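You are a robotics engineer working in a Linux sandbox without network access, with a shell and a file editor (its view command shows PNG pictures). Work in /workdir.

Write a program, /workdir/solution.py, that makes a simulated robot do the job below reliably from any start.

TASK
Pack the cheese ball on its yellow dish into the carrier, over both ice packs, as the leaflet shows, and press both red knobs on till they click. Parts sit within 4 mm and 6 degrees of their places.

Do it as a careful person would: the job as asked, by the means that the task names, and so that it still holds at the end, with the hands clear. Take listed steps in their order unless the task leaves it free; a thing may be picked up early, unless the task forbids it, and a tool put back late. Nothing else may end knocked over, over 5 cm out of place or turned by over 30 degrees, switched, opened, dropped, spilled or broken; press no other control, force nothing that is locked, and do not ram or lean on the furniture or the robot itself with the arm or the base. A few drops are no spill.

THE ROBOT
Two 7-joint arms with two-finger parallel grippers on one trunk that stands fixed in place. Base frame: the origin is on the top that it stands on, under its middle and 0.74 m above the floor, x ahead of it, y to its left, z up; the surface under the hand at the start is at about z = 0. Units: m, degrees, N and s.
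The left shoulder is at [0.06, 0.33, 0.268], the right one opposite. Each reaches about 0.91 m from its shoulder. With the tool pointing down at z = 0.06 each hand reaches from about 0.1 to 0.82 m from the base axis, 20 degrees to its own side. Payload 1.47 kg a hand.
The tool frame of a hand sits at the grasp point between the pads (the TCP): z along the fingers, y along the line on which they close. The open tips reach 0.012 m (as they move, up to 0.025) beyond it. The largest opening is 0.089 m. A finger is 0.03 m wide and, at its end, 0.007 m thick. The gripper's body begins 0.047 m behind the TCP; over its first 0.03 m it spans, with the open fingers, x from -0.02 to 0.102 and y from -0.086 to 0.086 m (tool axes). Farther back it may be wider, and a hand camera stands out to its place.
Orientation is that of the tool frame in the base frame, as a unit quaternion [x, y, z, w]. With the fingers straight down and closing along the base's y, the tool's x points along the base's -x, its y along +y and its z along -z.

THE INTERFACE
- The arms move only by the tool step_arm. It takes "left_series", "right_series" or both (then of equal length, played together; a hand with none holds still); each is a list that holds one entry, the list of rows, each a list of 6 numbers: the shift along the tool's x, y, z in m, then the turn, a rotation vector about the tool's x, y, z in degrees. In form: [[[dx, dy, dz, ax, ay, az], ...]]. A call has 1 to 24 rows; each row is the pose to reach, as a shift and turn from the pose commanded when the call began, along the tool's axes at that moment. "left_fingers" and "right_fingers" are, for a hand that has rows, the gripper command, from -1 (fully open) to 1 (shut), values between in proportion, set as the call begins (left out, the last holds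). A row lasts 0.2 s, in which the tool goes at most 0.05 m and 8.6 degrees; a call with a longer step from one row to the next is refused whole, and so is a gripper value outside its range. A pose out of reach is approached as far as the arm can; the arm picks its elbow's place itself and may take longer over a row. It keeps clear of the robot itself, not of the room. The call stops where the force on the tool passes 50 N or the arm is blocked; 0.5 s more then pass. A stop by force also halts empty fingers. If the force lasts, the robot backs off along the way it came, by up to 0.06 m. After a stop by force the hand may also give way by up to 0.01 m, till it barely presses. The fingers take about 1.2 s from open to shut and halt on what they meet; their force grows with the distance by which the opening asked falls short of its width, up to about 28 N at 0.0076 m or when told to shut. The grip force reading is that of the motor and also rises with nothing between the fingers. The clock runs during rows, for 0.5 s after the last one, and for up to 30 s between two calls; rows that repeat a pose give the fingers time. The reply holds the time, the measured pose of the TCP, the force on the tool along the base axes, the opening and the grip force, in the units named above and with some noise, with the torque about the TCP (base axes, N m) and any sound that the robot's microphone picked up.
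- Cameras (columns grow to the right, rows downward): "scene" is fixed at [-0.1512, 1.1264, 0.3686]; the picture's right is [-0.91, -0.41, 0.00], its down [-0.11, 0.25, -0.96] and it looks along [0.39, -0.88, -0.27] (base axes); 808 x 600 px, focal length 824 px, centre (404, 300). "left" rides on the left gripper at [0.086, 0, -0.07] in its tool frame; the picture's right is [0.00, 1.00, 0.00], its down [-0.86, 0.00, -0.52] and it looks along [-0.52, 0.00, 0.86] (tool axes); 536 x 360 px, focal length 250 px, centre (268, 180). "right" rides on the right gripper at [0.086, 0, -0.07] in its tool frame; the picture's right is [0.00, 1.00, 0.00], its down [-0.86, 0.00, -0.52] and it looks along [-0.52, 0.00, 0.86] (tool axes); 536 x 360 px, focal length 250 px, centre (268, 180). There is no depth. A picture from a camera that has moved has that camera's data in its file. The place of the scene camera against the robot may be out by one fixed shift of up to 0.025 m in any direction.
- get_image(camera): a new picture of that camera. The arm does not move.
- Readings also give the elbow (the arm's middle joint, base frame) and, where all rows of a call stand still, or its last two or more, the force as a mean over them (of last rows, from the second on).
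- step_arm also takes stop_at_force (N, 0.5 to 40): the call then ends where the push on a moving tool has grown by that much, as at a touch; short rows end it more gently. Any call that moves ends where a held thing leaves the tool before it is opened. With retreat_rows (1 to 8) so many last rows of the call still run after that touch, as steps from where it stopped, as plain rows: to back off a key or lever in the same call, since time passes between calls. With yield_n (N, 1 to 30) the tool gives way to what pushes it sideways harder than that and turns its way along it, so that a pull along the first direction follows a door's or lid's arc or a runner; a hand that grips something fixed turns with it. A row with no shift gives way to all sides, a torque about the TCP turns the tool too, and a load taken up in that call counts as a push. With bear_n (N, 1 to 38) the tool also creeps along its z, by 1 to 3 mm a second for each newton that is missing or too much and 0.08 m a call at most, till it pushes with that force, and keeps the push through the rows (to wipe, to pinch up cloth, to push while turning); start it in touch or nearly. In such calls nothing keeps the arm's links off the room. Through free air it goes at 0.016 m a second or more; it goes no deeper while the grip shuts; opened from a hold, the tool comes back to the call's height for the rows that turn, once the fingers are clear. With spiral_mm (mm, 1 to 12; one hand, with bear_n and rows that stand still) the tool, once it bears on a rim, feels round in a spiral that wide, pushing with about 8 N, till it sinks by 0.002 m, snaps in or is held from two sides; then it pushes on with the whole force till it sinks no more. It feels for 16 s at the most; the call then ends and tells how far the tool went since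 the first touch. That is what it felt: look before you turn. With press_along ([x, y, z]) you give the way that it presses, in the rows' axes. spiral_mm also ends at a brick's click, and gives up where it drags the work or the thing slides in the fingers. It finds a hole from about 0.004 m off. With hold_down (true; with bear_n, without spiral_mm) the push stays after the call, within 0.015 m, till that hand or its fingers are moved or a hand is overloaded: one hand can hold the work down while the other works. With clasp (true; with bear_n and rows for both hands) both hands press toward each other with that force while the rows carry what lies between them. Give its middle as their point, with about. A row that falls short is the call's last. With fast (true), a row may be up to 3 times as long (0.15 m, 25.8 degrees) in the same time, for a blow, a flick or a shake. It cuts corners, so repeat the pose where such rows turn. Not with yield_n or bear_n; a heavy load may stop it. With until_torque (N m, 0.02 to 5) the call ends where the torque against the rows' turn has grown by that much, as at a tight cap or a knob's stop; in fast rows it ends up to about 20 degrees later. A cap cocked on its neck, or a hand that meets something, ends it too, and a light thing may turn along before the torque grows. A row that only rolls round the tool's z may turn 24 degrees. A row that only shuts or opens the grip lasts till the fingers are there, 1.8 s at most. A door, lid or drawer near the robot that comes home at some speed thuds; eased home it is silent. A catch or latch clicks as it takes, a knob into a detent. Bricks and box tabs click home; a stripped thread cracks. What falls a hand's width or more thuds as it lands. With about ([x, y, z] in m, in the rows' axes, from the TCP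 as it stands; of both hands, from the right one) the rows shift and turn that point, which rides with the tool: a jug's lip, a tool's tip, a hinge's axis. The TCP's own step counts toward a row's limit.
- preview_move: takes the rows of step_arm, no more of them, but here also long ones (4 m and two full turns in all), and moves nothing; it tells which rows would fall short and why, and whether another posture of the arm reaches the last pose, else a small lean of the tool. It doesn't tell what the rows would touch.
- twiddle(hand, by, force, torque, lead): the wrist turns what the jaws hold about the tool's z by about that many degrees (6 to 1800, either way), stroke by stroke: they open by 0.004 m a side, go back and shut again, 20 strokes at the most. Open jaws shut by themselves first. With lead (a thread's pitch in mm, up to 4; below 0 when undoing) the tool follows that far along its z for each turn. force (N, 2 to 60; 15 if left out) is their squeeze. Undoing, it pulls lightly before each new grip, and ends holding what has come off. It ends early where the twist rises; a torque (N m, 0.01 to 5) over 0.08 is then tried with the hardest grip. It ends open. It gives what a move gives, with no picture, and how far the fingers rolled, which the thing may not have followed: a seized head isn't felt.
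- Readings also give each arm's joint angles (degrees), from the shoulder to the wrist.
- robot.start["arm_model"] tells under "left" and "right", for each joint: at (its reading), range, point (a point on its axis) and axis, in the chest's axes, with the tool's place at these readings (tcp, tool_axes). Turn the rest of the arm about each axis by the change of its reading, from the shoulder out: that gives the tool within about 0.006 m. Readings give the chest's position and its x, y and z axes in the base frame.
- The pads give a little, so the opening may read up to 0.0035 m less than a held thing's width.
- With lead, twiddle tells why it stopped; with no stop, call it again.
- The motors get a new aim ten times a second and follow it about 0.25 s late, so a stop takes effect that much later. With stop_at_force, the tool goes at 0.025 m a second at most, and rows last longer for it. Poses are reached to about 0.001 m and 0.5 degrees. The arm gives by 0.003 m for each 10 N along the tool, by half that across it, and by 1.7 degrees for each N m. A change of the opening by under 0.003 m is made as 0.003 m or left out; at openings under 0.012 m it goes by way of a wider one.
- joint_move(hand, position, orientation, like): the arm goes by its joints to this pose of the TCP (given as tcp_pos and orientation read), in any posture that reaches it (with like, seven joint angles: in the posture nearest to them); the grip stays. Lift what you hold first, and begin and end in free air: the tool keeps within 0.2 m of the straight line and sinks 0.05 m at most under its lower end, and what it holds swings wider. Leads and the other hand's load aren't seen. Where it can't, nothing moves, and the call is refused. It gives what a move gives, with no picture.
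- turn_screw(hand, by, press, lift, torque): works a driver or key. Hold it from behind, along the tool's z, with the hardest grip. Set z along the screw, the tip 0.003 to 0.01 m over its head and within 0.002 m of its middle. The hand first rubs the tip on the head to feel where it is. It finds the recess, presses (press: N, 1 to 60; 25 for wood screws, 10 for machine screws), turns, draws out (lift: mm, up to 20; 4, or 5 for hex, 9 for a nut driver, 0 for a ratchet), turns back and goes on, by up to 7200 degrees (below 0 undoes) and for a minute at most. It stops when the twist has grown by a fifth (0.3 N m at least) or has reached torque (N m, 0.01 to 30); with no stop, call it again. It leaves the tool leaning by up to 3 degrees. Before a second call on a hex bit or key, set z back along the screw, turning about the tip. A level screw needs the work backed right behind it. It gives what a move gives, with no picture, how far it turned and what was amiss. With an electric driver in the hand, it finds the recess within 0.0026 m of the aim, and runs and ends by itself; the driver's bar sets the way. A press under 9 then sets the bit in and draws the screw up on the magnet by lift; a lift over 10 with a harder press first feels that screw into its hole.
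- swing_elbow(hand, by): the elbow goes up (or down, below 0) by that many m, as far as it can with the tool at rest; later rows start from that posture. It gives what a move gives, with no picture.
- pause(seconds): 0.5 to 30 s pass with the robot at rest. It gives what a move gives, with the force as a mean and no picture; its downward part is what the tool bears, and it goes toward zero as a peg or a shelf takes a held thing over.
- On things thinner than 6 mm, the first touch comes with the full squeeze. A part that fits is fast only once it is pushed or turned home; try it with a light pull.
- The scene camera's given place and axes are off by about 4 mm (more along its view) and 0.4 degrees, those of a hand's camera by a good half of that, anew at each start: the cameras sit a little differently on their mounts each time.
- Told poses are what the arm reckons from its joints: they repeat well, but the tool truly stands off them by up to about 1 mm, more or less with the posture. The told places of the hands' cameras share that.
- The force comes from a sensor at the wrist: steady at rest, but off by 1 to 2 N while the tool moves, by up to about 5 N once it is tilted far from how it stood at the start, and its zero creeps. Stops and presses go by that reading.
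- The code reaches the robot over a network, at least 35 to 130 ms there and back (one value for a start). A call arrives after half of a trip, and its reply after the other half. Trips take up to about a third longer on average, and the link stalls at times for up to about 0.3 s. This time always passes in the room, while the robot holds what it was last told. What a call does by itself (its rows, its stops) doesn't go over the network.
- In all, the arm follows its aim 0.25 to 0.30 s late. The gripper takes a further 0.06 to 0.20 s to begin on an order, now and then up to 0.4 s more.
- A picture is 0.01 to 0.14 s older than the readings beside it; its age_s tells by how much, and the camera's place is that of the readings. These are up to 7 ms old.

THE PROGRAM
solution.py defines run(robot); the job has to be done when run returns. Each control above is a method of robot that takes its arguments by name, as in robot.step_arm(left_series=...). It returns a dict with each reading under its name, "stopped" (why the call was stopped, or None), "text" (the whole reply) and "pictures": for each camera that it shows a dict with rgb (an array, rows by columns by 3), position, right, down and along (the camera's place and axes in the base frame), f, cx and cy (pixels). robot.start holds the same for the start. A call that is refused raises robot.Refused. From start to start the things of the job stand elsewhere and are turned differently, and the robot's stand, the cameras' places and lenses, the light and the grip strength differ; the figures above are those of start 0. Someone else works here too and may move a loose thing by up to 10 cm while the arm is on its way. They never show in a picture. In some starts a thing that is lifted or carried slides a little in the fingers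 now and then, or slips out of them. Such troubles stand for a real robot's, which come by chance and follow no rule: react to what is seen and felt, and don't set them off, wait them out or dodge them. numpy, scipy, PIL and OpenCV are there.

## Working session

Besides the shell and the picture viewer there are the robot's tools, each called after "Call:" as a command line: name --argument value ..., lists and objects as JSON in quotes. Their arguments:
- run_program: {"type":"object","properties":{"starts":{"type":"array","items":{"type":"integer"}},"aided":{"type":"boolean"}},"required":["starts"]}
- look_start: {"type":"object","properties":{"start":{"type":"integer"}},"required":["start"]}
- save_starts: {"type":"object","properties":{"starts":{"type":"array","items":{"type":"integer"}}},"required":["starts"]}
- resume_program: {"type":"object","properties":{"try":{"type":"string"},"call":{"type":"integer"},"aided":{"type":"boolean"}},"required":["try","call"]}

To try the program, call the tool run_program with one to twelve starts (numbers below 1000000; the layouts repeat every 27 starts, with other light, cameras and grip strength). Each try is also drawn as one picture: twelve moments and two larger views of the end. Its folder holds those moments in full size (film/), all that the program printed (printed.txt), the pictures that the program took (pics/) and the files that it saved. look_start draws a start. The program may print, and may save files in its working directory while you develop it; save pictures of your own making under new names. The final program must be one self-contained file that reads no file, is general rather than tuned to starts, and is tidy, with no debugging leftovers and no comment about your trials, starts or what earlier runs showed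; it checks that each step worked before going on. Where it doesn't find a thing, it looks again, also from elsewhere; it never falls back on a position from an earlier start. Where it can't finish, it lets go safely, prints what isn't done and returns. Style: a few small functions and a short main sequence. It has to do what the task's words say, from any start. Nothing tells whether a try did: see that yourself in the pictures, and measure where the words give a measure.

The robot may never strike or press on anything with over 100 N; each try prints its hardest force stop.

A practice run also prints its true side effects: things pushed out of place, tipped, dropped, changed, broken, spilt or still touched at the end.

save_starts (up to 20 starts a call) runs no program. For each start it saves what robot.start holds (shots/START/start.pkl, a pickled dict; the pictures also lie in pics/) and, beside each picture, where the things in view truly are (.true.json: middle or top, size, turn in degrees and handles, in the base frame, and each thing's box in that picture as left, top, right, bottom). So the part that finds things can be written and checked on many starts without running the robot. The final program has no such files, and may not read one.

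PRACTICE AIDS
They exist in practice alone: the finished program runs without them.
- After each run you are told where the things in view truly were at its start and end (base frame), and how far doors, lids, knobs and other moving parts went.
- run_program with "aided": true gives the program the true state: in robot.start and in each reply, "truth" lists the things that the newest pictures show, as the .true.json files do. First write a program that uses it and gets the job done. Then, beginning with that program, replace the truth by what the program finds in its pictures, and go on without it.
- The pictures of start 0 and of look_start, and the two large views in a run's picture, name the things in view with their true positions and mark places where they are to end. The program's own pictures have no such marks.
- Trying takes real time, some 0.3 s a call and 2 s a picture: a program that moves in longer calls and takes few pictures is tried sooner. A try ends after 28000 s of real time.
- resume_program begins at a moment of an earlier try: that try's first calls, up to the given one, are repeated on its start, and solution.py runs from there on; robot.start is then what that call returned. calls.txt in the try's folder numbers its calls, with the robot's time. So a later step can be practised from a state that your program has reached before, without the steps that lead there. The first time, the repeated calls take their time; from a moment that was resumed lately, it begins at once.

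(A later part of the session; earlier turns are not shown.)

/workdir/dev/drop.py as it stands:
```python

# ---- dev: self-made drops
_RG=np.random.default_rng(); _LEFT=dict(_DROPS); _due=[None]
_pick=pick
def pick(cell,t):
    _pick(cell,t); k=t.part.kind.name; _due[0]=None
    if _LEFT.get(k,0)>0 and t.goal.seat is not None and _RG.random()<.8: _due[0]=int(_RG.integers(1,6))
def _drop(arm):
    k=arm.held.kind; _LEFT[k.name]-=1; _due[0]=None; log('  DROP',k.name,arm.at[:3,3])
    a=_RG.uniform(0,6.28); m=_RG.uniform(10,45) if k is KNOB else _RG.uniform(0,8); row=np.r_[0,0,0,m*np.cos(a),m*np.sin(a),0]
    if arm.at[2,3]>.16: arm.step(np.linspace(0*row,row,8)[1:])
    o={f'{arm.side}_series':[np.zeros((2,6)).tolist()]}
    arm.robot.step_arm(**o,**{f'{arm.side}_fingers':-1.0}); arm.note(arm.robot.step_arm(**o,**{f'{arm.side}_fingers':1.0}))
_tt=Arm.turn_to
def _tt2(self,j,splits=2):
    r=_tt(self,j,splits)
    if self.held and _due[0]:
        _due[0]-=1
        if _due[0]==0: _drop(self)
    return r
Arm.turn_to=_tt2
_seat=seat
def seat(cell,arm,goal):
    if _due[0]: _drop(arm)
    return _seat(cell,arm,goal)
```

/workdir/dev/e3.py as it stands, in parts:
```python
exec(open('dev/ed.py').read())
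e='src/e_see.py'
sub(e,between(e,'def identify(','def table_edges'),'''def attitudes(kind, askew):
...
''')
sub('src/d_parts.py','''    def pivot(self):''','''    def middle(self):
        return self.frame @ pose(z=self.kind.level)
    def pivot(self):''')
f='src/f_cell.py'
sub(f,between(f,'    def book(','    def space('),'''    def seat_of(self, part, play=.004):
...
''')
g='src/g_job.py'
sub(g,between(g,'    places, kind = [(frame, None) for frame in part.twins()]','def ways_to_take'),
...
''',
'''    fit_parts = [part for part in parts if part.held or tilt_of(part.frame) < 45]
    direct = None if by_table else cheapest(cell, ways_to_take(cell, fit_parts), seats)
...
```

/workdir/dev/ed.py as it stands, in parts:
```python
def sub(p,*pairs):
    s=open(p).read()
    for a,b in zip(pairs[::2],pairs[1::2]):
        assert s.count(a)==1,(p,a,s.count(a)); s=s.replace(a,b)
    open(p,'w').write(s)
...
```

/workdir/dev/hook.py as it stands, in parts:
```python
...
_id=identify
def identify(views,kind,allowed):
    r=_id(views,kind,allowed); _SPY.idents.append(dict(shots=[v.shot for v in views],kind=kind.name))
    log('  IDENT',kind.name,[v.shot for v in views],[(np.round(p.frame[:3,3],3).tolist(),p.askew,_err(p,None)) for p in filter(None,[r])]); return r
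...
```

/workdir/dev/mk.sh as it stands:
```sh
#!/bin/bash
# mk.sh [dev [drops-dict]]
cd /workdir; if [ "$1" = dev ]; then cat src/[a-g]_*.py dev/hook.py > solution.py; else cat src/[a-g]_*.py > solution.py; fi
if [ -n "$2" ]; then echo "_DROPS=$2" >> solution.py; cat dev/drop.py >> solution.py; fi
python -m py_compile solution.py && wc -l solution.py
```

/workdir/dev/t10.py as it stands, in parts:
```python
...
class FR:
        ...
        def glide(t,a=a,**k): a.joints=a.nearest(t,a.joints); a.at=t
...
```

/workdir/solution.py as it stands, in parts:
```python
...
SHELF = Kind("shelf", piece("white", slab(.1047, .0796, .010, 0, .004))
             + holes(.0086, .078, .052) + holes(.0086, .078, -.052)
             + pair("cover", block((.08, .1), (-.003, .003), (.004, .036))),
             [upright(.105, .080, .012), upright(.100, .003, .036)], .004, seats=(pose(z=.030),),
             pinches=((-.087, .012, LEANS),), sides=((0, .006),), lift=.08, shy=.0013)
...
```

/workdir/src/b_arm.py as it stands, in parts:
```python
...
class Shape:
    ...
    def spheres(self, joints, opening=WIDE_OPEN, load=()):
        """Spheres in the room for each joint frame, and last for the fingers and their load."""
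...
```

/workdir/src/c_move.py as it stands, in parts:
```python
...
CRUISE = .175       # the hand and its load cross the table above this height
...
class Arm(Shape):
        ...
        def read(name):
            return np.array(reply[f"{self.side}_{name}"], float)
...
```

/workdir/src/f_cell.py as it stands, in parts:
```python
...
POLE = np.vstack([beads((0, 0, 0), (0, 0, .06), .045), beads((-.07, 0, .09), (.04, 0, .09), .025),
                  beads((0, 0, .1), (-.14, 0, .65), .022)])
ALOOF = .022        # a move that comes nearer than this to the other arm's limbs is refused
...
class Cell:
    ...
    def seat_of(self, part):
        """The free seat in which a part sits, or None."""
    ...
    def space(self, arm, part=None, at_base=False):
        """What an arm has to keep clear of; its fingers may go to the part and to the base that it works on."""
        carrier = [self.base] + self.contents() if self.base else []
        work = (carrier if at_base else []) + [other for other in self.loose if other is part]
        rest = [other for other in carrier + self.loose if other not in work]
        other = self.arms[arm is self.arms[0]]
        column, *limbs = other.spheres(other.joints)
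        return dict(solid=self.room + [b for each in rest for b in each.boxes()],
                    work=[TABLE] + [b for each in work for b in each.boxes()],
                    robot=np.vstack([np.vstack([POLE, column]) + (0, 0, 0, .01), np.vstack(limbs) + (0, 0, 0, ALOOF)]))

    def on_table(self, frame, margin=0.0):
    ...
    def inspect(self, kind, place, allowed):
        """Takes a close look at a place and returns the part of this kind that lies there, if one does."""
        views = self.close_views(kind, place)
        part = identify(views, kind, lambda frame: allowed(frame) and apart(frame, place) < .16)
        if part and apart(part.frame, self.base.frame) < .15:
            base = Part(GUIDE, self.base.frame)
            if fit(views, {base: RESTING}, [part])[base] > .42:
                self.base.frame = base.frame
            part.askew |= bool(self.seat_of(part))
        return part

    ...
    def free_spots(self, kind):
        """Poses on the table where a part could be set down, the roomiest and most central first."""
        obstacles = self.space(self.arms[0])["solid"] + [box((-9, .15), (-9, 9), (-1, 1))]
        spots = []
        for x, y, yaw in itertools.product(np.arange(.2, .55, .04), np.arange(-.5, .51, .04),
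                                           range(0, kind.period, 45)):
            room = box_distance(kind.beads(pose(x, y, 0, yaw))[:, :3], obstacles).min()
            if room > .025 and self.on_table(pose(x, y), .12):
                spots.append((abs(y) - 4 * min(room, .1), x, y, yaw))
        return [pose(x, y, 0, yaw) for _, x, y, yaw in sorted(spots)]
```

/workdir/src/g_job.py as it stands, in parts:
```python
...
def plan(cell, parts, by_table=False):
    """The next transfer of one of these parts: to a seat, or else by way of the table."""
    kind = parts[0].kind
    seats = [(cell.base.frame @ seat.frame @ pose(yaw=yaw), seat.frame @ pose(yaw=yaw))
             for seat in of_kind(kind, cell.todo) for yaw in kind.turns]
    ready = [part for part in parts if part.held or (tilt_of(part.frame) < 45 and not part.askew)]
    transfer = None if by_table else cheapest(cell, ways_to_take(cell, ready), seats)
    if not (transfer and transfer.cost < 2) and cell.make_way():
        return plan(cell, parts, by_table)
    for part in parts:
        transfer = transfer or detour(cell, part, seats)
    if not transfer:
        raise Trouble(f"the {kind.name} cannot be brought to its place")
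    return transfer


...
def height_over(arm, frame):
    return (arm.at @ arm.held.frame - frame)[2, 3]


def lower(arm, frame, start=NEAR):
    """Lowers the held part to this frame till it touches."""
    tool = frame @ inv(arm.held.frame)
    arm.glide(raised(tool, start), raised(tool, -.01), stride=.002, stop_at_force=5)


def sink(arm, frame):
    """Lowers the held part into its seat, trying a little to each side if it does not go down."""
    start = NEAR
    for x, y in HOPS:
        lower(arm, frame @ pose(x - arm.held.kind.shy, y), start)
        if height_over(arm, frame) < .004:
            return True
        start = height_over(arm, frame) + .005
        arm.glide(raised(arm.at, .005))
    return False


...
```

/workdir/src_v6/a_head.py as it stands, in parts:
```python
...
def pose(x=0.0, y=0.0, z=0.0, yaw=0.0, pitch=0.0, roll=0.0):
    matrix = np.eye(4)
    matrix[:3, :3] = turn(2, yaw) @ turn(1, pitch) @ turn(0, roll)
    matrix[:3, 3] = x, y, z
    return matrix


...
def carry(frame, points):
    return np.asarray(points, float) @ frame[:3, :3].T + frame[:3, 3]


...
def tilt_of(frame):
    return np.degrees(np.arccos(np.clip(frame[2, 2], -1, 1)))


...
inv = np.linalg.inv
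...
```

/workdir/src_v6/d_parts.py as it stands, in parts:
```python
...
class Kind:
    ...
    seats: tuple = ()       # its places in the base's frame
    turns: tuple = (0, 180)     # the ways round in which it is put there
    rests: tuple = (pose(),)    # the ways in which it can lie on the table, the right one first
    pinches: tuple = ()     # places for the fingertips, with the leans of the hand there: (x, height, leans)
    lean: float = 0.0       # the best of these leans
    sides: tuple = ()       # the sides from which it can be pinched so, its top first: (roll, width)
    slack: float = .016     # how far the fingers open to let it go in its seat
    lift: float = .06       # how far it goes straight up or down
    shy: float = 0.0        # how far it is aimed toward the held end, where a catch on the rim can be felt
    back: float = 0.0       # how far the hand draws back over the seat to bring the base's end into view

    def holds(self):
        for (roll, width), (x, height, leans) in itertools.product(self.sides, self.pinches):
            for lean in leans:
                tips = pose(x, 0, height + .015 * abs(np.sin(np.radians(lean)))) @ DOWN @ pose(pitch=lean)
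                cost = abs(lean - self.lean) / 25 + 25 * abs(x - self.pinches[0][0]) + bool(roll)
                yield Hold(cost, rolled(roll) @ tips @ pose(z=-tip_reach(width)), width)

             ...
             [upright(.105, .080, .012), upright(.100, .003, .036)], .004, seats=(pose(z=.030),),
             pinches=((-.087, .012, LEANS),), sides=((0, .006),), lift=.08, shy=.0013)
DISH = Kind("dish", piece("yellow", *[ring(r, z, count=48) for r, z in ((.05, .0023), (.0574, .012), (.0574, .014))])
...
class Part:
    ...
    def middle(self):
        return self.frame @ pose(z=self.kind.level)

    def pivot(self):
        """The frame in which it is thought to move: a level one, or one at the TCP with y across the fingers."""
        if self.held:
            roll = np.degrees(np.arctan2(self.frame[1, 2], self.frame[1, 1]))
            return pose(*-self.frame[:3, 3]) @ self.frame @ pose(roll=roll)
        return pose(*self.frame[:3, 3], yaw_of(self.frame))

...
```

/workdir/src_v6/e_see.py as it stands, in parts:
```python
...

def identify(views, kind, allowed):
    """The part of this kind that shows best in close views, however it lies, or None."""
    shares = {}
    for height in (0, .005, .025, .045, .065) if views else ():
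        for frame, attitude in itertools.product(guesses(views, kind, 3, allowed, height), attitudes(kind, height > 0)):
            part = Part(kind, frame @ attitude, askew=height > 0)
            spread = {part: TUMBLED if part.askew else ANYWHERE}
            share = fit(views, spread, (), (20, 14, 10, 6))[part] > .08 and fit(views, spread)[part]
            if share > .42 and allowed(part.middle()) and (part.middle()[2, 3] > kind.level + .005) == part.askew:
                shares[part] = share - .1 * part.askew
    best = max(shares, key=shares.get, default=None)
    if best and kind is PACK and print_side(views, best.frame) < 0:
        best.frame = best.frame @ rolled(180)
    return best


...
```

```bash
cd /workdir && sed -n 272,291p runs/023_start232/log.txt | grep "LOWER\|FIT\|SLID\|!!\|===" | cut -c1-180; grep -h "SLID" runs/02[2-7]*/log.txt | awk '{k=$2; t=($0 ~ /TRUE/); n[k" "t]++} END {for (i in n) print i, n[i]}' | sort; grep "SLID dome" runs/02[2-7]*/log.txt | cut -c6-170 | sed 's/\/log.txt: *SLID dome//' | head -40
```

```text
  SLID dome 2.8mm 1.1deg shot 60  [ 0.4 -0.2  0.1] after err [-0.4  2.2  0. ] yaw -0.6 tilt 0.7/1
  SLID dome 3.2mm 1.2deg shot 61  [ 0.4 -0.2  0.1] after err [-0.3  2.4  0.2] yaw -0.7 tilt 0.8/1
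  FIT33 dome held share 0.57 moved [ 0.2  0.  -0.3] [ 0.  -0.  -0.1] err [-0.3  2.6 -0.1] yaw -0.7 tilt 0.8/1
  FIT33 base share 0.92 moved [ 1.3 -2.2  0.1] [-0.  -0.  -0.2] err [ 0.3  1.6 -0.4] yaw -0.7 tilt 0.0/0
  SLID dome 10.9mm 4.4deg shot 62  [ 0.6 -0.4  0.1] after err [-0.8 -4.9 -0.7] yaw -0.5 tilt 5.3/1
  FIT34 dome held share 0.44 moved [ 0.9  0.  -0.6] [ 0.  -0.6  0. ] err [-0.8 -4.7 -1.3] yaw -0.5 tilt 4.8/1
  FIT34 base share 0.88 moved [1.3 0.1 0.1] [ 0.  -0.   0.1] err [ 0.3  2.9 -0.3] yaw -0.6 tilt 0.0/0
  FIT35 dome held share 0.46 moved [ 0.   0.2 -0.3] [ 0.1 -0.1  0.1] err [-1.  -4.8 -1.6] yaw -0.4 tilt 4.6/1
  FIT35 base share 0.88 moved [-0.  -0.1  0.1] [-0. -0. -0.] err [ 0.4  2.9 -0.2] yaw -0.6 tilt 0.0/0
dish 0 6
dish 1 33
dome 0 16
dome 1 10
ice 0 12
ice 1 46
knob 0 28
knob 1 3
shelf 0 88
shelf 1 14
022_start225 3.2mm 1.4deg shot 60  [ 0.6  0.1 -0.3] after err [0.3 1.5 1. ] yaw -0.1 tilt 1.0/0
022_start228 2.8mm 0.8deg shot 52  [-1.2 -0.8 -0. ] after err [-0.5  3.1  0.4] yaw -0.1 tilt 0.7/0
022_start228 3.2mm 0.9deg shot 53  [-0.9 -1.1 -0.2] after err [-0.8  3.7  0.1] yaw -0.3 tilt 0.4/1
023_start224 1.8mm 0.9deg shot 62  [ 0.1 -0.1 -0.3] after err [ 0.6 -2.9 -0.2] yaw 0.1 tilt 0.8/0
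023_start232 2.8mm 1.1deg shot 60  [ 0.4 -0.2  0.1] after err [-0.4  2.2  0. ] yaw -0.6 tilt 0.7/1
023_start232 3.2mm 1.2deg shot 61  [ 0.4 -0.2  0.1] after err [-0.3  2.4  0.2] yaw -0.7 tilt 0.8/1
023_start232 10.9mm 4.4deg shot 62  [ 0.6 -0.4  0.1] after err [-0.8 -4.9 -0.7] yaw -0.5 tilt 5.3/1
023_start233 7.4mm 2.1deg shot 61 TRUE [-2.8 -0.7  5.9] after err [ 1.  -3.6 -0.3] yaw 0.2 tilt 1.7/1
023_start233 7.3mm 1.9deg shot 62 TRUE [-2.9 -0.7  5.9] after err [ 0.9 -3.4 -0.4] yaw 0.1 tilt 1.6/1
023_start233 7.2mm 2.0deg shot 63 TRUE [-2.7 -0.8  6.1] after err [ 1.2 -3.7 -0.2] yaw 0.4 tilt 0.2/1
023_start235 4.5mm 2.1deg shot 71  [-0.4 -0.2  2. ] after err [-0.4  4.3 -2.8] yaw 0.3 tilt 1.8/2
023_start235 4.4mm 2.0deg shot 72  [-0.4 -0.2  2. ] after err [-0.4  4.2 -2.7] yaw 0.3 tilt 1.8/2
023_start235 4.6mm 2.1deg shot 73 TRUE [-0.6 -0.3  2.6] after err [-0.5  4.2 -2.2] yaw 0.4 tilt 0.3/0
027_start240 2.7mm 1.3deg shot 71  [-0.5  0.4 -0.1] after err [1.1 2.2 1.3] yaw -0.4 tilt 0.6/0
027_start240 2.7mm 1.2deg shot 72  [-0.5  0.4 -0.1] after err [1.1 2.2 1.3] yaw -0.4 tilt 0.5/0
027_start240 2.6mm 1.0deg shot 73  [-0.5  0.  -0.1] after err [0.7 2.5 0.8] yaw 0.2 tilt 0.4/1
027_start241 10.4mm 4.4deg shot 51 TRUE [4.7 1.6 3.2] after err [ 0.8  1.4 -1.3] yaw 0.1 tilt 4.3/4
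027_start241 10.4mm 4.4deg shot 52 TRUE [4.7 1.6 3.2] after err [ 0.8  1.4 -1.3] yaw 0.0 tilt 4.3/4
027_start241 10.5mm 4.8deg shot 53 TRUE [4.3 2.5 3.6] after err [ 1.8  1.6 -1.1] yaw 0.0 tilt 0.3/1
027_start244 2.6mm 0.6deg shot 57  [-0.1  0.6 -0.6] after err [1.3 2.5 0.1] yaw 0.3 tilt 0.5/0
027_start247 4.9mm 1.8deg shot 97 TRUE [2.8 1.9 2.1] after err [2.7 1.5 0.1] yaw -0.5 tilt 1.8/2
027_start247 4.9mm 1.7deg shot 98 TRUE [2.8 1.9 2.1] after err [2.7 1.5 0.1] yaw -0.5 tilt 1.7/2
027_start247 4.9mm 1.8deg shot 99 TRUE [2.3 1.7 1.9] after err [2.2 1.3 0.1] yaw -0.6 tilt 0.3/1
027_start248 2.4mm 1.0deg shot 98  [-1.4  0.4 -0.6] after err [ 0.8  1.9 -1. ] yaw 0.4 tilt 0.9/1
027_start248 2.3mm 1.0deg shot 99  [-1.4  0.4 -0.6] after err [ 0.7  1.8 -1.1] yaw 0.5 tilt 0.9/1
027_start248 1.6mm 0.7deg shot 100  [-1.4  0.2 -0.5] after err [ 0.3  1.4 -1.1] yaw 0.0 tilt 0.5/0
```

```bash
cd /workdir && cat > /tmp/e4.py <<'E'
exec(open('dev/ed.py').read())
sub('src/d_parts.py',
'''    shy: float = 0.0        # how far it is aimed toward the held end, where a catch on the rim can be felt
''','''    tuck: float = 0.0       # how far it is drawn toward the held end in its seat, so that the far end clears the rim
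''','shy=.0013','tuck=.003',
'''    def pivot(self):''','''    def lies_over(self, base):
        return np.all(np.abs(carry(inv(base.frame), self.middle()[:3, 3])[:2]) < (.11, .085))

    def pivot(self):''')
sub('src/e_see.py',
'def identify(views, kind, allowed):','def identify(views, kind, base, allowed):',
'''            if share > .42 and allowed(part.middle()) and (part.middle()[2, 3] > kind.level + .005) == part.askew:
''','''            off_table = part.middle()[2, 3] > kind.level + .005 or part.lies_over(base)
            if share > .42 and allowed(part.middle()) and off_table == part.askew:
''')
sub('src/f_cell.py','identify(views, kind, lambda','identify(views, kind, self.base, lambda',
'''            part.askew |= bool(self.seat_of(part))
''','',
'np.arange(-.5, .51, .04)','np.arange(-.7, .71, .04)',
'''        column, *limbs = other.spheres(other.joints)
''','''        robot = np.vstack([POLE, *other.spheres(other.joints)])
        robot[:, 3] += np.where(robot[:, 2] > CRUISE, ALOOF, .01)
''',
''',
                    robot=np.vstack([np.vstack([POLE, column]) + (0, 0, 0, .01), np.vstack(limbs) + (0, 0, 0, ALOOF)]))''',''', robot=robot)''')
sub('src/g_job.py',
'''if part.held or (tilt_of(part.frame) < 45 and not part.askew)]''','''if part.held or tilt_of(part.frame) < 45]''',
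'''        lower(arm, frame @ pose(x - arm.held.kind.shy, y), start)
        if height_over(arm, frame) < .004:
''','''        lower(arm, frame @ pose(x, y), start)
        if height_over(arm, frame) < .004:
            if arm.held.kind.tuck:
                arm.glide(pose(*-arm.held.kind.tuck * frame[:3, 0]) @ arm.at, stride=.001)
''')
sub('dev/hook.py','def identify(views,kind,allowed):\n    r=_id(views,kind,allowed)','def identify(views,kind,base,allowed):\n    r=_id(views,kind,base,allowed)')
E
python /tmp/e4.py; (OMP_NUM_THREADS=1 python dev/t10.py $(seq 0 2 26) > /tmp/a.txt 2>&1 &  OMP_NUM_THREADS=1 python dev/t10.py $(seq 1 2 26) > /tmp/b.txt 2>&1; wait); cat /tmp/a.txt /tmp/b.txt | sort -n | cut -c1-220
```

```text
0 pack:r-10/0.7 pack:l-10/1.0 helf:l-0/0.4 dish:r-10/0.6 dome:l10/0.1 knob:r-10/0.9 knob:r-30/1.8 12s
1 pack:r-0/0.1 pack:l10/1.6 helf:l-0/0.1 dish:l-10/0.6 dome:l10/0.0 knob:l-10/0.9 knob:l-20/1.0 11s
2 pack:r-0/0.7 pack:l20/2.7 helf:r-0/0.0 dish:r-10/0.7 dome:l10/0.1 knob:r-10/1.3 knob>T0:r-30/1.7 knob:l-10/0.9 29s
3 pack:r-0/0.3 pack:l-0/0.8 helf:r10/0.5 dish:r-10/0.5 dome:l20/0.5 knob:r-10/0.9 knob:r-20/1.0 6s
4 pack:r-0/0.3 pack:l10/0.9 helf:l-0/0.1 dish:l-10/0.6 dome:l10/0.1 knob:l-20/0.9 knob:l-30/5.2 13s
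5 pack:l-0/0.1 pack:r10/1.1 helf:r-0/0.0 dish:l-10/0.6 dome:l10/0.1 knob:r-20/0.9 knob:l-30/1.4 7s
6 pack:l-0/0.1 pack:r-10/0.8 helf:r-0/0.2 dish:r-0/0.9 dome:l10/0.1 knob:r-20/1.3 knob>T0:r-20/1.5 knob:l-10/2.4 26s
7 pack:r-0/0.2 pack:l-0/1.9 helf:r-0/0.4 dish:r-10/0.9 dome:l10/0.1 knob:r-10/0.8 knob:r-20/0.9 11s
8 pack:r-0/0.1 pack:r-0/0.1 helf:r-0/0.0 dish:r-10/0.7 dome:l10/0.0 knob:r-10/0.8 knob:l-10/0.9 8s
9 pack:r-0/0.1 pack:r10/2.3 helf:r10/0.5 dish:r-10/0.5 dome:l10/0.0 knob:l-10/0.9 knob:l-20/0.9 15s
10 pack:r-0/0.1 pack:r-0/0.1 helf:r-0/0.0 dish:r-10/0.5 dome:l10/0.3 knob:r-20/0.9 knob:r-20/1.0 8s
11 pack:r-0/0.1 pack:r-0/0.1 helf:r-0/0.1 dish:r-10/0.5 dome:r10/0.1 knob:r-0/1.8 knob:r-0/3.4 10s
12 pack:l-0/0.7 pack:l30/1.8 helf:l-0/0.1 dish:l-10/0.9 dome:l10/0.0 knob:l-10/0.9 knob:l-20/1.0 14s
13 pack:r-0/0.1 pack:r-0/0.2 helf:r-0/0.0 dish:l-20/1.2 dome:l10/0.1 knob:r-10/1.5 knob:r-20/2.1 10s
14 pack:r-0/0.1 pack:l-0/1.7 helf:r-0/0.0 dish:l-10/0.6 dome:l10/0.1 knob:r-10/0.8 knob:r-20/1.3 10s
15 pack:r-0/0.5 pack:r-0/0.6 helf:r-0/0.0 dish:l-10/0.8 dome:l10/0.1 knob:r-20/1.0 knob:r-20/1.1 9s
16 pack:r-0/0.1 pack:l-10/1.0 helf:r-0/0.1 dish:l-10/1.1 dome:l10/0.0 knob:l-10/0.9 knob:l-20/0.9 11s
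17 pack:r10/0.6 pack:r-0/0.7 helf:l-0/0.1 dish:l-10/0.6 dome:l10/0.1 knob:r-10/0.8 knob:l-10/0.9 12s
18 pack:r-0/0.1 pack:r-0/0.2 helf:r-0/0.1 dish:r-10/0.6 dome:l10/0.1 knob:l-10/0.9 knob:r-20/1.3 9s
19 pack:r-0/0.2 pack:r-0/0.4 helf:r-0/0.0 dish:r-10/0.6 dome:l10/0.1 knob:r-10/0.8 knob:l-20/1.0 6s
20 pack:r-0/0.1 pack:r-10/2.0 helf:r-0/0.0 dish:r-10/0.5 dome:l10/0.0 knob:l-20/0.9 knob:r-20/1.0 11s
21 pack:l-0/0.1 pack:r-0/0.2 helf:r-0/0.2 dish:r-10/0.5 dome:r20/0.5 knob:r-10/0.9 knob:r-20/1.2 6s
22 pack:r-10/0.5 pack:l-10/0.9 helf:l-0/0.1 dish:l-0/2.4 dome:l10/0.0 knob:l-10/1.1 knob:l-10/1.8 13s
23 pack:r-0/0.1 pack:l-0/0.7 helf:l-0/0.0 dish:l-10/0.5 dome:l10/0.1 knob:l-10/0.9 knob:l-20/1.1 7s
24 pack:r-0/0.6 pack:l20/1.6 helf:r-0/0.0 dish:l-10/0.6 dome:l10/0.0 knob:l-20/0.9 knob:r-10/1.3 13s
25 pack:l-0/0.1 pack:r-0/0.8 helf:r-0/0.3 dish:r-10/0.7 dome:l10/0.1 knob:r-10/0.8 knob:r-10/0.9 7s
26 pack:r-0/0.1 pack:l-0/0.1 helf:r-0/0.0 dish:r-10/0.6 dome:l20/0.5 knob:l-20/1.0 knob:r-20/2.9 12s
```

```bash
cd /workdir && (MODE=knob SEED=0 OMP_NUM_THREADS=1 timeout 560 python dev/t10.py > /tmp/a.txt 2>&1 &  MODE=knob SEED=100 OMP_NUM_THREADS=1 timeout 560 python dev/t10.py > /tmp/b.txt 2>&1; wait); cat /tmp/a.txt /tmp/b.txt | cut -c1-130; grep -h "IDENT knob" runs/0[12]*/log.txt | wc -l
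```

```text
0 rest2 at -0.124,0.145,-124 knob>T85:r30/7.8 knob>T0:r-30/4.3 knob:r-10/1.0 14s
1 rest1 at 0.020,0.115,80 !!! the knob cannot be brought to its place 4s
2 rest2 at 0.026,-0.178,24 knob>T85:l30/7.7 knob>T0:l-30/3.8 knob:l-10/0.9 12s
3 rest2 at -0.178,-0.013,129 knob>T85:r30/7.7 knob>T0:l-30/2.3 knob:r-20/0.9 11s
4 rest1 at -0.133,-0.026,-103 !!! the knob cannot be brought to its place 3s
5 rest1 at 0.129,0.043,-170 !!! the knob cannot be brought to its place 4s
6 rest1 at -0.069,0.123,130 knob>T85:r0/10.6 knob>T0:l-30/1.5 knob:r-10/0.9 40s
7 rest2 at 0.111,0.136,-11 knob>T85:r30/9.9 knob>T0:r-30/2.3 knob:r-10/0.9 15s
8 rest1 at -0.171,0.061,-121 knob>T85:r90/6.4 knob>T0:r-30/2.1 knob:r-10/0.9 14s
9 rest1 at -0.143,-0.026,7 knob>T0:l-30/3.9 knob:l-20/0.9 9s
10 rest1 at -0.179,0.067,140 knob>T85:l0/7.3 knob>T0:r-30/1.9 knob:r-10/0.9 18s
11 rest0 at 0.154,-0.025,-179 knob:l-10/2.3 7s
12 rest1 at 0.027,0.109,155 !!! the knob cannot be brought to its place 4s
13 rest2 at 0.107,-0.144,-87 knob>T85:r30/7.7 knob>T0:l-30/4.0 knob:l-10/1.4 16s
14 rest0 at -0.139,-0.093,34 knob:r-20/1.4 4s
15 rest2 at 0.178,0.042,112 knob>T85:r30/7.7 knob>T0:r-30/2.4 knob:r-10/0.9 15s
16 rest1 at -0.164,0.067,148 knob>T85:l0/8.6 knob>T0:r-30/5.7 knob:l-20/0.9 37s
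17 rest1 at -0.128,0.087,-143 knob>T85:l0/10.4 knob>T0:r-30/2.7 knob:r-10/0.9 22s
18 rest2 at 0.043,-0.136,-56 knob>T85:l30/7.8 knob>T0:l-30/2.5 knob:r-10/0.9 15s
19 rest1 at -0.152,-0.045,5 knob>T0:r-30/2.8 knob:r-10/0.9 10s
20 rest2 at 0.012,0.166,73 !!! the knob cannot be brought to its place 1s
21 rest1 at 0.102,-0.120,124 knob>T85:r0/9.9 knob>T0:r-30/1.6 knob:r-10/0.9 14s
22 rest1 at 0.185,-0.045,126 knob>T85:r90/4.3 knob>T0:r-30/4.8 knob:r-10/1.1 30s
23 rest0 at -0.161,0.089,-11 knob:l-20/0.9 3s
24 rest1 at -0.076,-0.143,-84 knob>T85:r0/10.0 knob>T0:r-30/2.3 knob:r-20/0.9 17s
25 rest1 at -0.014,0.121,93 !!! the knob cannot be brought to its place 5s
26 rest2 at 0.145,0.040,131 !!! the knob cannot be brought to its place 1s
0 rest1 at -0.160,-0.013,122 !!! the knob cannot be brought to its place 4s
1 rest1 at -0.112,-0.138,-49 knob>T0:l-30/5.2 knob:l-10/0.9 9s
2 rest1 at 0.169,0.056,-82 knob>T85:l90/7.1 knob>T0:l-30/4.1 knob:l-10/0.9 14s
3 rest1 at 0.151,-0.076,-103 knob>T85:r0/9.8 knob>T0:l-30/1.5 knob:r-20/0.9 19s
4 rest1 at -0.045,0.160,-127 knob>T85:r90/5.0 knob>T0:r-30/1.8 knob:l-10/0.9 36s
5 rest1 at 0.011,0.089,-91 !!! the knob cannot be brought to its place 5s
6 rest1 at 0.066,0.115,15 knob>T85:r0/9.1 knob>T0:r-30/1.6 knob:r-10/0.9 14s
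7 rest0 at -0.026,-0.143,-7 knob:r-20/1.0 3s
8 rest0 at 0.092,0.104,-50 !!! the knob cannot be brought to its place 18s
9 rest1 at 0.140,0.081,-154 knob>T85:l0/12.0 knob>T0:l-30/1.5 knob:l-20/0.9 18s
10 rest1 at 0.001,-0.179,-93 knob>T85:l0/5.5 knob>T0:r-30/1.9 knob:r-10/0.9 15s
11 rest1 at -0.082,-0.106,48 knob>T0:l-30/3.7 knob:l-10/1.1 8s
12 rest0 at 0.148,0.099,96 knob:l-20/1.5 5s
13 rest1 at -0.203,0.054,178 knob>T85:l0/6.0 knob>T0:r-30/1.9 knob:l-10/1.4 17s
14 rest0 at 0.087,-0.135,-119 knob:r-20/2.2 9s
15 rest1 at 0.105,-0.111,28 knob>T0:r-30/4.7 knob:r-10/0.9 10s
16 rest1 at 0.135,0.155,74 knob>T85:l0/7.3 knob>T0:r-30/5.7 knob:l-20/0.9 36s
17 rest0 at -0.121,0.099,-146 knob:l-20/2.5 11s
18 rest1 at -0.079,-0.124,-61 knob>T85:l30/9.1 knob>T0:l-30/2.5 knob:r-10/0.9 17s
19 rest1 at 0.168,-0.032,136 knob>T85:r90/5.0 knob>T0:l-30/2.5 knob:r-10/0.9 18s
20 rest1 at 0.076,-0.144,-73 knob>T85:r0/9.1 knob>T0:l-30/3.4 knob:r-10/0.9 32s
21 rest1 at -0.165,-0.069,-59 knob>T0:l-30/4.4 knob:r-10/0.9 8s
22 rest2 at -0.061,-0.116,74 knob>T85:l30/8.2 knob>T0:l-30/3.8 knob:r-10/1.1 16s
23 rest0 at 0.049,-0.103,-18 !!! the knob cannot be brought to its place 20s
24 rest2 at 0.188,0.057,-177 knob>T85:r30/7.8 knob>T0:l-30/3.7 knob:r-20/0.9 17s
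25 rest1 at -0.002,-0.129,161 knob>T0:l-30/3.5 knob:r-10/0.9 8s
26 rest1 at -0.038,-0.108,-172 knob>T85:l0/9.7 knob>T0:l-30/3.0 knob:r-10/0.9 18s
89
```

```bash
cd /workdir && bash dev/mk.sh dev && cat >> solution.py <<'E'
_sink=sink; _once=[1]
def sink(arm,frame):
    if arm.held.kind is SHELF and _once:
        _once.pop(); lower(arm,frame@pose(.003)); return True
    return _sink(arm,frame)
E
```

```text
1594 solution.py
```

Call:
run_program --starts '[242,239]' --aided true

```text
start 242: the program ran to its end; ended at 1112 s after 646 calls; force stops 0; side effects: none; picture: runs/028_start242/film.png
truly, at the start (base frame, m): carrier base middle [0.41, -0.197, 0.031], turned -83.0 degrees; ice pack middle [0.222, -0.064, 0.011], turned -74.0 degrees; ice pack middle [0.157, 0.154, 0.011], turned -23.0 degrees; carrier shelf middle [0.482, -0.544, 0.018], turned -106.0 degrees; cheese ball dish middle [0.235, -0.483, 0.047], turned 28.0 degrees; carrier dome middle [0.478, 0.162, 0.068], turned 176.0 degrees; locking knob middle [0.172, -0.274, 0.011], turned 46.0 degrees; locking knob middle [0.271, -0.752, 0.011], turned -159.0 degrees; leaflet middle [0.636, -0.204, 0.133], turned -90.0 degrees
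truly, at the end (base frame, m): carrier base middle [0.407, -0.198, 0.031], turned -83.0 degrees; ice pack middle [0.368, -0.204, 0.016], turned -83.0 degrees; ice pack middle [0.447, -0.193, 0.016], turned -83.0 degrees; carrier shelf middle [0.407, -0.2, 0.048], turned 97.0 degrees; cheese ball dish middle [0.408, -0.199, 0.081], turned -83.0 degrees; carrier dome middle [0.406, -0.199, 0.11], turned 97.0 degrees; locking knob middle [0.391, -0.066, 0.058], turned 104.0 degrees; locking knob middle [0.424, -0.33, 0.058], turned 38.0 degrees
truly, parts that move: microwave time dial turns from 0 (shut) to 330 (open) degrees: 0 at the start, 0 to 0 on the way, 0 at the end; microwave stop button slides from 0 (shut) to 2 (open) mm: -0 at the start, -0 to -0 on the way, -0 at the end
Trying again: the ice pack slipped out of the fingers.
Trying again: the fingers missed the ice pack.
Trying again: the shelf seems to sit off its place.
Trying again: the dish slipped out of the fingers.
The carrier is packed; both knobs have clicked.

start 239: the program ran to its end; ended at 982 s after 583 calls; force stops 0; side effects: none; picture: runs/028_start239/film.png
truly, at the start (base frame, m): carrier base middle [0.402, 0.169, 0.031], turned 84.0 degrees; ice pack middle [0.208, 0.202, 0.011], turned -51.0 degrees; ice pack middle [0.243, 0.473, 0.011], turned 174.0 degrees; carrier shelf middle [0.446, -0.273, 0.018], turned -100.0 degrees; cheese ball dish middle [0.203, -0.132, 0.047], turned 157.0 degrees; carrier dome middle [0.529, 0.517, 0.068], turned 20.0 degrees; locking knob middle [0.211, -0.018, 0.011], turned 121.0 degrees; leaflet middle [0.637, 0.135, 0.133], turned -90.0 degrees
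truly, at the end (base frame, m): carrier base middle [0.404, 0.169, 0.031], turned 84.0 degrees; ice pack middle [0.444, 0.166, 0.016], turned -95.0 degrees; ice pack middle [0.365, 0.169, 0.02], turned 85.0 degrees; carrier shelf middle [0.404, 0.171, 0.05], turned 84.0 degrees; cheese ball dish middle [0.404, 0.171, 0.084], turned -96.0 degrees; carrier dome middle [0.406, 0.168, 0.11], turned -96.0 degrees; locking knob middle [0.391, 0.037, 0.058], turned 160.0 degrees; locking knob middle [0.417, 0.301, 0.058], turned -156.0 degrees
truly, parts that move: microwave time dial turns from 0 (shut) to 330 (open) degrees: 0 at the start, 0 to 0 on the way, 0 at the end; microwave start button slides from 0 (shut) to 2 (open) mm: -0 at the start, -0 to -0 on the way, -0 at the end
Trying again: the ice pack slipped out of the fingers.
Trying again: the fingers missed the ice pack.
Trying again: the shelf seems to sit off its place.
The carrier is packed; both knobs have clicked.
```

```bash
cd /workdir && for s in 239 242; do echo "--- $s"; awk '/slipped/{f=1} f' runs/028_start$s/log.txt | grep -v "join\|get_image" | head -42 | cut -c1-215; done
```

```text
--- 239
!! Trying again: the ice pack slipped out of the fingers.
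88 137.5 step l [0.4177, 0.2853, 0.5846] F [-0.3, 0.0, -0.1] M [0.01, -0.03, -0.02] w 0.0888 0.0 {'left_fingers': -1.0} 
142 229.6 step l [0.3853, 0.17, 0.1118] F [-0.2, 0.2, 0.2] M [-0.02, -0.04, -0.02] w 0.0888 0.1 {'stop_at_force': 8} 
148 240.8 step l [0.3549, 0.1873, 0.1117] F [-0.2, 0.2, -0.2] M [-0.02, -0.02, -0.01] w 0.0888 0.1 {'stop_at_force': 8} 
153 250.3 step l [0.3755, 0.1874, 0.1118] F [0.0, 0.1, 0.0] M [0.0, -0.01, -0.02] w 0.0888 0.0 {'stop_at_force': 8} 
  IDENT ice pack [29, 30, 31] [([0.366, 0.168, 0.007], True, 'err [ 0.7  0.1 -1.9] yaw -0.3 tilt 2.8/3')]
  SURVEY [('base', 0.405, 0.169, 84), ('shelf', 0.446, -0.274, 80), ('dish', 0.203, -0.133, 157), ('dome', 0.53, 0.519, 20), ('knob', 0.171, -0.314, 0), ('knob', 0.21, -0.019, 1), ('ice pack', 0.366, 0.168, 85)] 
  SURVEY [('base', 0.405, 0.169, 84), ('shelf', 0.446, -0.274, 80), ('dish', 0.203, -0.133, 157), ('dome', 0.53, 0.519, 20), ('knob', 0.171, -0.314, 0), ('knob', 0.21, -0.019, 1), ('ice pack', 0.366, 0.168, 85)] 
===== ice pack left cost 5.06 lean 0 x -0.0 w 0.053 goal tilt 0 open 0.057999999999999996 
===== ice pack left cost 5.06 lean 0 x -0.0 w 0.053 goal tilt 0 open 0.057999999999999996 
163 297.5 step l [-0.0047, 0.1992, 0.6152] F [0.0, -0.2, 0.2] M [0.03, 0.0, -0.01] w 0.058 0.1 {'left_fingers': -0.303} 
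166 306.7 step l [0.3656, 0.1696, 0.0984] F [-0.1, 0.3, 0.0] M [-0.04, -0.02, -0.01] w 0.058 0.0 {'stop_at_force': 8} 
  FIT11 ice pack share 0.95 moved [-2.4  0.5  0.5] [ 0.  -0.2  0.1] err [ 0.  -2.2 -1.3] yaw -0.3 tilt 2.6/3
169 309.6 step l [0.3659, 0.1658, 0.0683] F [-0.2, 0.5, -0.2] M [-0.07, -0.03, -0.01] w 0.058 0.0  
  FIT12 ice pack share 0.87 moved [-0.1  0.1 -0.2] [-0.1 -0.1  0.1] err [-0.1 -2.4 -1.5] yaw -0.2 tilt 2.5/3
  FIT13 ice pack share 0.91 moved [-0. -0. -0.] [ 0.1  0.  -0.1] err [-0.1 -2.4 -1.5] yaw -0.3 tilt 2.5/3
172 312.6 step l [0.3658, 0.1666, 0.0565] F [0.5, 0.1, 1.1] M [-0.01, 0.02, -0.02] w 0.058 0.1 {'stop_at_force': 8} ['stopped in row 6 (left hand): the force on the tool changed by as much as was asked; the commande
173 313.6 step l [0.3648, 0.1663, 0.0564] F [0.0, 0.0, 0.2] M [0.01, -0.01, -0.01] w 0.058 0.6 {'left_fingers': -0.303} 
174 315.3 step l [0.3654, 0.1671, 0.0983] F [-0.1, 0.4, -0.2] M [-0.04, -0.01, -0.02] w 0.058 0.2  
!! Trying again: the fingers missed the ice pack.
180 326.2 step l [0.4175, 0.2857, 0.5849] F [-0.1, 0.4, -0.3] M [-0.05, -0.01, -0.02] w 0.0888 0.0 {'left_fingers': -1.0} 
233 417.0 step l [0.3821, 0.1758, 0.1113] F [0.1, 0.1, 0.3] M [0.0, 0.01, -0.01] w 0.0888 0.1 {'stop_at_force': 8} 
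238 426.8 step l [0.3548, 0.1826, 0.1123] F [0.0, -0.1, 0.2] M [0.02, 0.01, -0.01] w 0.0888 0.1 {'stop_at_force': 8} 
244 439.7 step l [0.3641, 0.1449, 0.112] F [0.0, -0.2, 0.0] M [0.03, 0.02, -0.02] w 0.0888 0.0 {'stop_at_force': 8} 
  IDENT ice pack [43, 44, 45] [([0.365, 0.168, 0.007], True, 'err [ 0.5  0.1 -1.7] yaw -0.3 tilt 2.6/3')]
  SURVEY [('base', 0.407, 0.169, 84), ('shelf', 0.45, -0.275, 80), ('dish', 0.207, -0.133, 156), ('dome', 0.533, 0.52, 20), ('knob', 0.213, -0.018, 0), ('knob', 0.173, -0.315, 1)] 
===== shelf left cost 0.04 lean 0 x -0.087 w 0.006 goal tilt 0 open 0.035 
262 461.6 step l [0.4172, 0.2858, 0.5846] F [0.1, -0.2, 0.3] M [0.05, 0.01, -0.01] w 0.0352 0.0 {'left_fingers': 0.213} 
265 470.8 step l [0.4645, -0.1896, 0.1168] F [0.1, 0.1, 0.3] M [0.0, 0.02, -0.02] w 0.0352 0.0 {'stop_at_force': 8} 
  FIT14 shelf share 0.91 moved [-1.  -3.7 -0. ] [-0.   0.  -0.1] err [ 0.9 -0.6  0. ] yaw 0.1 tilt 0.0/0
268 474.1 step l [0.4616, -0.1877, 0.0663] F [0.1, -0.2, 0.2] M [0.04, 0.02, -0.01] w 0.0352 0.0  
  FIT15 shelf share 0.76 moved [ 0.5 -0.2  0. ] [ 0.  0. -0.] err [ 0.6 -1.   0. ] yaw 0.1 tilt 0.0/0
  FIT16 shelf share 0.84 moved [0.2 0.  0. ] [0. 0. 0.] err [ 0.6 -1.2  0. ] yaw 0.1 tilt 0.0/0
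271 477.6 step l [0.462, -0.1882, 0.0368] F [0.2, 0.0, 0.2] M [0.02, 0.03, -0.02] w 0.0352 0.0 {'stop_at_force': 8} 
272 479.5 step l [0.4619, -0.1881, 0.0367] F [-0.1, 0.3, 0.5] M [0.02, 0.03, -0.03] w 0.006 27.9 {'left_fingers': 1.0} 
275 483.8 step l [0.4622, -0.1883, 0.1165] F [-0.2, 0.3, -1.2] M [0.07, -0.05, -0.03] w 0.006 27.6  
279 491.7 step l [0.4155, 0.2559, 0.1474] F [0.2, 0.0, -0.8] M [0.11, 0.02, -0.02] w 0.006 27.9 {'stop_at_force': 8} 
  SLID shelf 2.6mm 0.2deg shot 53  [ 0.1  0.8 -0.7] after err [ 0.3  2.4 -1.1] yaw -0.4 tilt 0.4/1
  SLID shelf 2.6mm 0.2deg shot 54  [ 0.1  0.8 -0.7] after err [ 0.3  2.5 -1.1] yaw -0.4 tilt 0.4/1
  FIT17 shelf held share 0.85 moved [0.2 0.  0.3] [-0.  -0.1  0. ] err [ 0.4  2.2 -0.7] yaw -0.4 tilt 0.4/1
  FIT17 base share 0.86 moved [ 1.3  2.2 -0. ] [-0.   0.   0.2] err [ 0.9  2.6 -0.5] yaw 0.6 tilt 0.0/0
284 497.5 step l [0.4132, 0.255, 0.0962] F [0.0, -0.1, -1.2] M [0.14, -0.01, -0.02] w 0.006 27.5 {'stop_at_force': 5} 
--- 242
!! Trying again: the ice pack slipped out of the fingers.
50 76.2 step r [0.4177, -0.2857, 0.5851] F [0.2, 0.0, -0.1] M [0.01, 0.03, 0.0] w 0.0888 0.1 {'right_fingers': -1.0} 
89 148.8 step r [0.2387, -0.0629, 0.1116] F [0.1, 0.2, -0.3] M [-0.03, 0.02, 0.01] w 0.0888 0.0 {'stop_at_force': 8} 
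94 157.9 step r [0.2283, -0.0455, 0.1113] F [-0.1, -0.2, -0.3] M [0.03, -0.01, 0.01] w 0.0888 0.1 {'stop_at_force': 8} 
99 167.1 step r [0.2084, -0.0459, 0.1117] F [-0.1, -0.2, -0.2] M [0.04, 0.0, 0.0] w 0.0888 0.2 {'stop_at_force': 8} 
  IDENT ice pack [18, 19, 20] [([0.222, -0.064, -0.0], False, 'err [-0.3 -0.1 -0. ] yaw -0.0 tilt 0.0/0')]
107 185.5 step r [0.4668, -0.1812, 0.1118] F [0.2, 0.1, -0.2] M [-0.01, 0.04, 0.0] w 0.0888 0.0 {'stop_at_force': 8} 
113 196.8 step r [0.4311, -0.1817, 0.1125] F [0.1, 0.2, -0.4] M [-0.02, 0.02, 0.0] w 0.0888 0.1 {'stop_at_force': 8} 
119 211.0 step r [0.4497, -0.2121, 0.1121] F [0.2, 0.3, -0.2] M [-0.04, 0.03, 0.0] w 0.0888 0.0 {'stop_at_force': 8} 
  IDENT ice pack [21, 22, 23] [([0.449, -0.191, 0.006], True, 'err [-0.4  0.5  0.6] yaw -0.5 tilt 1.7/0')]
  SURVEY [('base', 0.409, -0.196, 97), ('shelf', 0.482, -0.546, 74), ('dish', 0.234, -0.483, 28), ('dome', 0.477, 0.162, 176), ('knob', 0.265, -0.755, 0), ('knob', 0.17, -0.274, 2), ('ice pack', 0.222, -0.064, 106),
  SURVEY [('base', 0.409, -0.196, 97), ('shelf', 0.482, -0.546, 74), ('dish', 0.234, -0.483, 28), ('dome', 0.477, 0.162, 176), ('knob', 0.265, -0.755, 0), ('knob', 0.17, -0.274, 2), ('ice pack', 0.222, -0.064, 106),
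===== ice pack right cost 5.1 lean 0 x -0.0 w 0.053 goal tilt 0 open 0.057999999999999996 
===== ice pack right cost 5.1 lean 0 x -0.0 w 0.053 goal tilt 0 open 0.057999999999999996 
129 261.9 step r [-0.005, -0.1992, 0.6157] F [0.0, -0.2, -0.6] M [0.02, 0.0, 0.0] w 0.0576 0.0 {'right_fingers': -0.303} 
132 272.9 step r [0.4506, -0.19, 0.0966] F [-0.2, -0.2, -0.6] M [0.02, -0.03, -0.01] w 0.0576 0.0 {'stop_at_force': 8} 
  FIT4 ice pack share 0.91 moved [0.6 0.7 0.5] [-0.3 -0.1  0.1] err [-1.3  0.9  1.1] yaw -0.3 tilt 1.4/0
135 275.8 step r [0.4493, -0.1901, 0.0674] F [0.0, 0.0, -0.4] M [0.0, 0.0, -0.01] w 0.0576 0.1  
  FIT5 ice pack share 0.73 moved [ 0.2  0.2 -0.2] [-0.4 -0.2  0.3] err [-1.5  1.   0.9] yaw 0.0 tilt 1.1/0
  FIT6 ice pack share 0.81 moved [-0.  -0.2  0. ] [-0.3  0.  -0.2] err [-1.4  1.   1. ] yaw -0.2 tilt 0.8/0
138 278.9 step r [0.4502, -0.1896, 0.0559] F [-0.8, 0.2, 1.2] M [0.01, -0.04, 0.0] w 0.0576 0.1 {'stop_at_force': 8} ['stopped in row 6 (right hand): the force on the tool changed by as much as was asked; the comman
139 279.9 step r [0.4486, -0.1898, 0.056] F [0.1, -0.1, -0.1] M [-0.02, 0.02, -0.01] w 0.0576 0.0 {'right_fingers': -0.303} 
140 281.5 step r [0.4495, -0.1897, 0.0968] F [0.2, -0.1, -0.4] M [0.01, 0.03, -0.01] w 0.0576 0.1  
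!! Trying again: the fingers missed the ice pack.
152 296.8 step r [0.4177, -0.2858, 0.5848] F [0.0, 0.0, -0.4] M [0.0, 0.0, -0.01] w 0.0888 0.1 {'right_fingers': -1.0} 
191 369.1 step r [0.2394, -0.0621, 0.1126] F [0.1, 0.1, -0.4] M [-0.02, 0.02, -0.01] w 0.0888 0.0 {'stop_at_force': 8} 
196 378.2 step r [0.228, -0.0463, 0.112] F [0.2, 0.1, -0.4] M [-0.02, 0.04, -0.01] w 0.0888 0.1 {'stop_at_force': 8} 
201 387.4 step r [0.2098, -0.046, 0.1116] F [0.1, 0.2, -0.4] M [-0.03, 0.03, 0.0] w 0.0888 0.0 {'stop_at_force': 8} 
  IDENT ice pack [35, 36, 37] [([0.222, -0.064, 0.0], False, 'err [-0.2  0.1  0. ] yaw -0.0 tilt 0.0/0')]
209 406.6 step r [0.4659, -0.1807, 0.1122] F [0.1, 0.2, -0.4] M [-0.03, 0.02, 0.0] w 0.0888 0.1 {'stop_at_force': 8} 
215 418.0 step r [0.4313, -0.1804, 0.1117] F [0.1, 0.2, -0.5] M [-0.04, 0.03, 0.0] w 0.0888 0.0 {'stop_at_force': 8} 
221 431.4 step r [0.4485, -0.2096, 0.1122] F [0.1, 0.2, -0.6] M [-0.03, 0.03, 0.0] w 0.0888 0.2 {'stop_at_force': 8} 
  IDENT ice pack [38, 39, 40] [([0.449, -0.191, 0.005], True, 'err [-0.6  0.3  0.5] yaw -0.5 tilt 1.0/0')]
  SURVEY [('base', 0.409, -0.197, 97), ('shelf', 0.482, -0.546, 74), ('dish', 0.234, -0.483, 28), ('dome', 0.477, 0.162, 176), ('knob', 0.266, -0.755, 0), ('knob', 0.17, -0.274, 1), ('ice pack', 0.222, -0.064, 106)]
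===== ice pack left cost 0.13 lean 0 x -0.0 w 0.053 goal tilt 0 open 0.075 
227 441.8 step l [0.4175, 0.2857, 0.5842] F [-0.3, 0.5, 0.3] M [-0.06, -0.03, 0.03] w 0.0748 0.0 {'left_fingers': -0.685} 
230 451.5 step l [0.2223, -0.0639, 0.0909] F [-0.3, 0.0, 0.3] M [0.01, -0.05, 0.02] w 0.0748 0.1 {'stop_at_force': 8} 
  FIT7 ice pack share 0.95 moved [ 0.6  1.  -0. ] [-0.  -0.   0.1] err [-1.3  0.3 -0. ] yaw 0.1 tilt 0.0/0
233 454.3 step l [0.2211, -0.063, 0.0605] F [0.1, 0.5, 0.5] M [-0.06, 0.01, 0.03] w 0.0748 0.0  
  FIT8 ice pack share 0.65 moved [-0.3 -0.1 -0. ] [-0. -0.  0.] err [-1.1  0.1 -0.1] yaw 0.1 tilt 0.0/0
  FIT9 ice pack share 0.95 moved [-0.3 -0.1 -0. ] [-0. -0.  0.] err [-0.9 -0.1 -0.1] yaw 0.1 tilt 0.0/0
236 457.8 step l [0.221, -0.0642, 0.0309] F [-0.5, 0.2, 0.4] M [-0.02, -0.07, 0.03] w 0.0748 0.0 {'stop_at_force': 8} 
```

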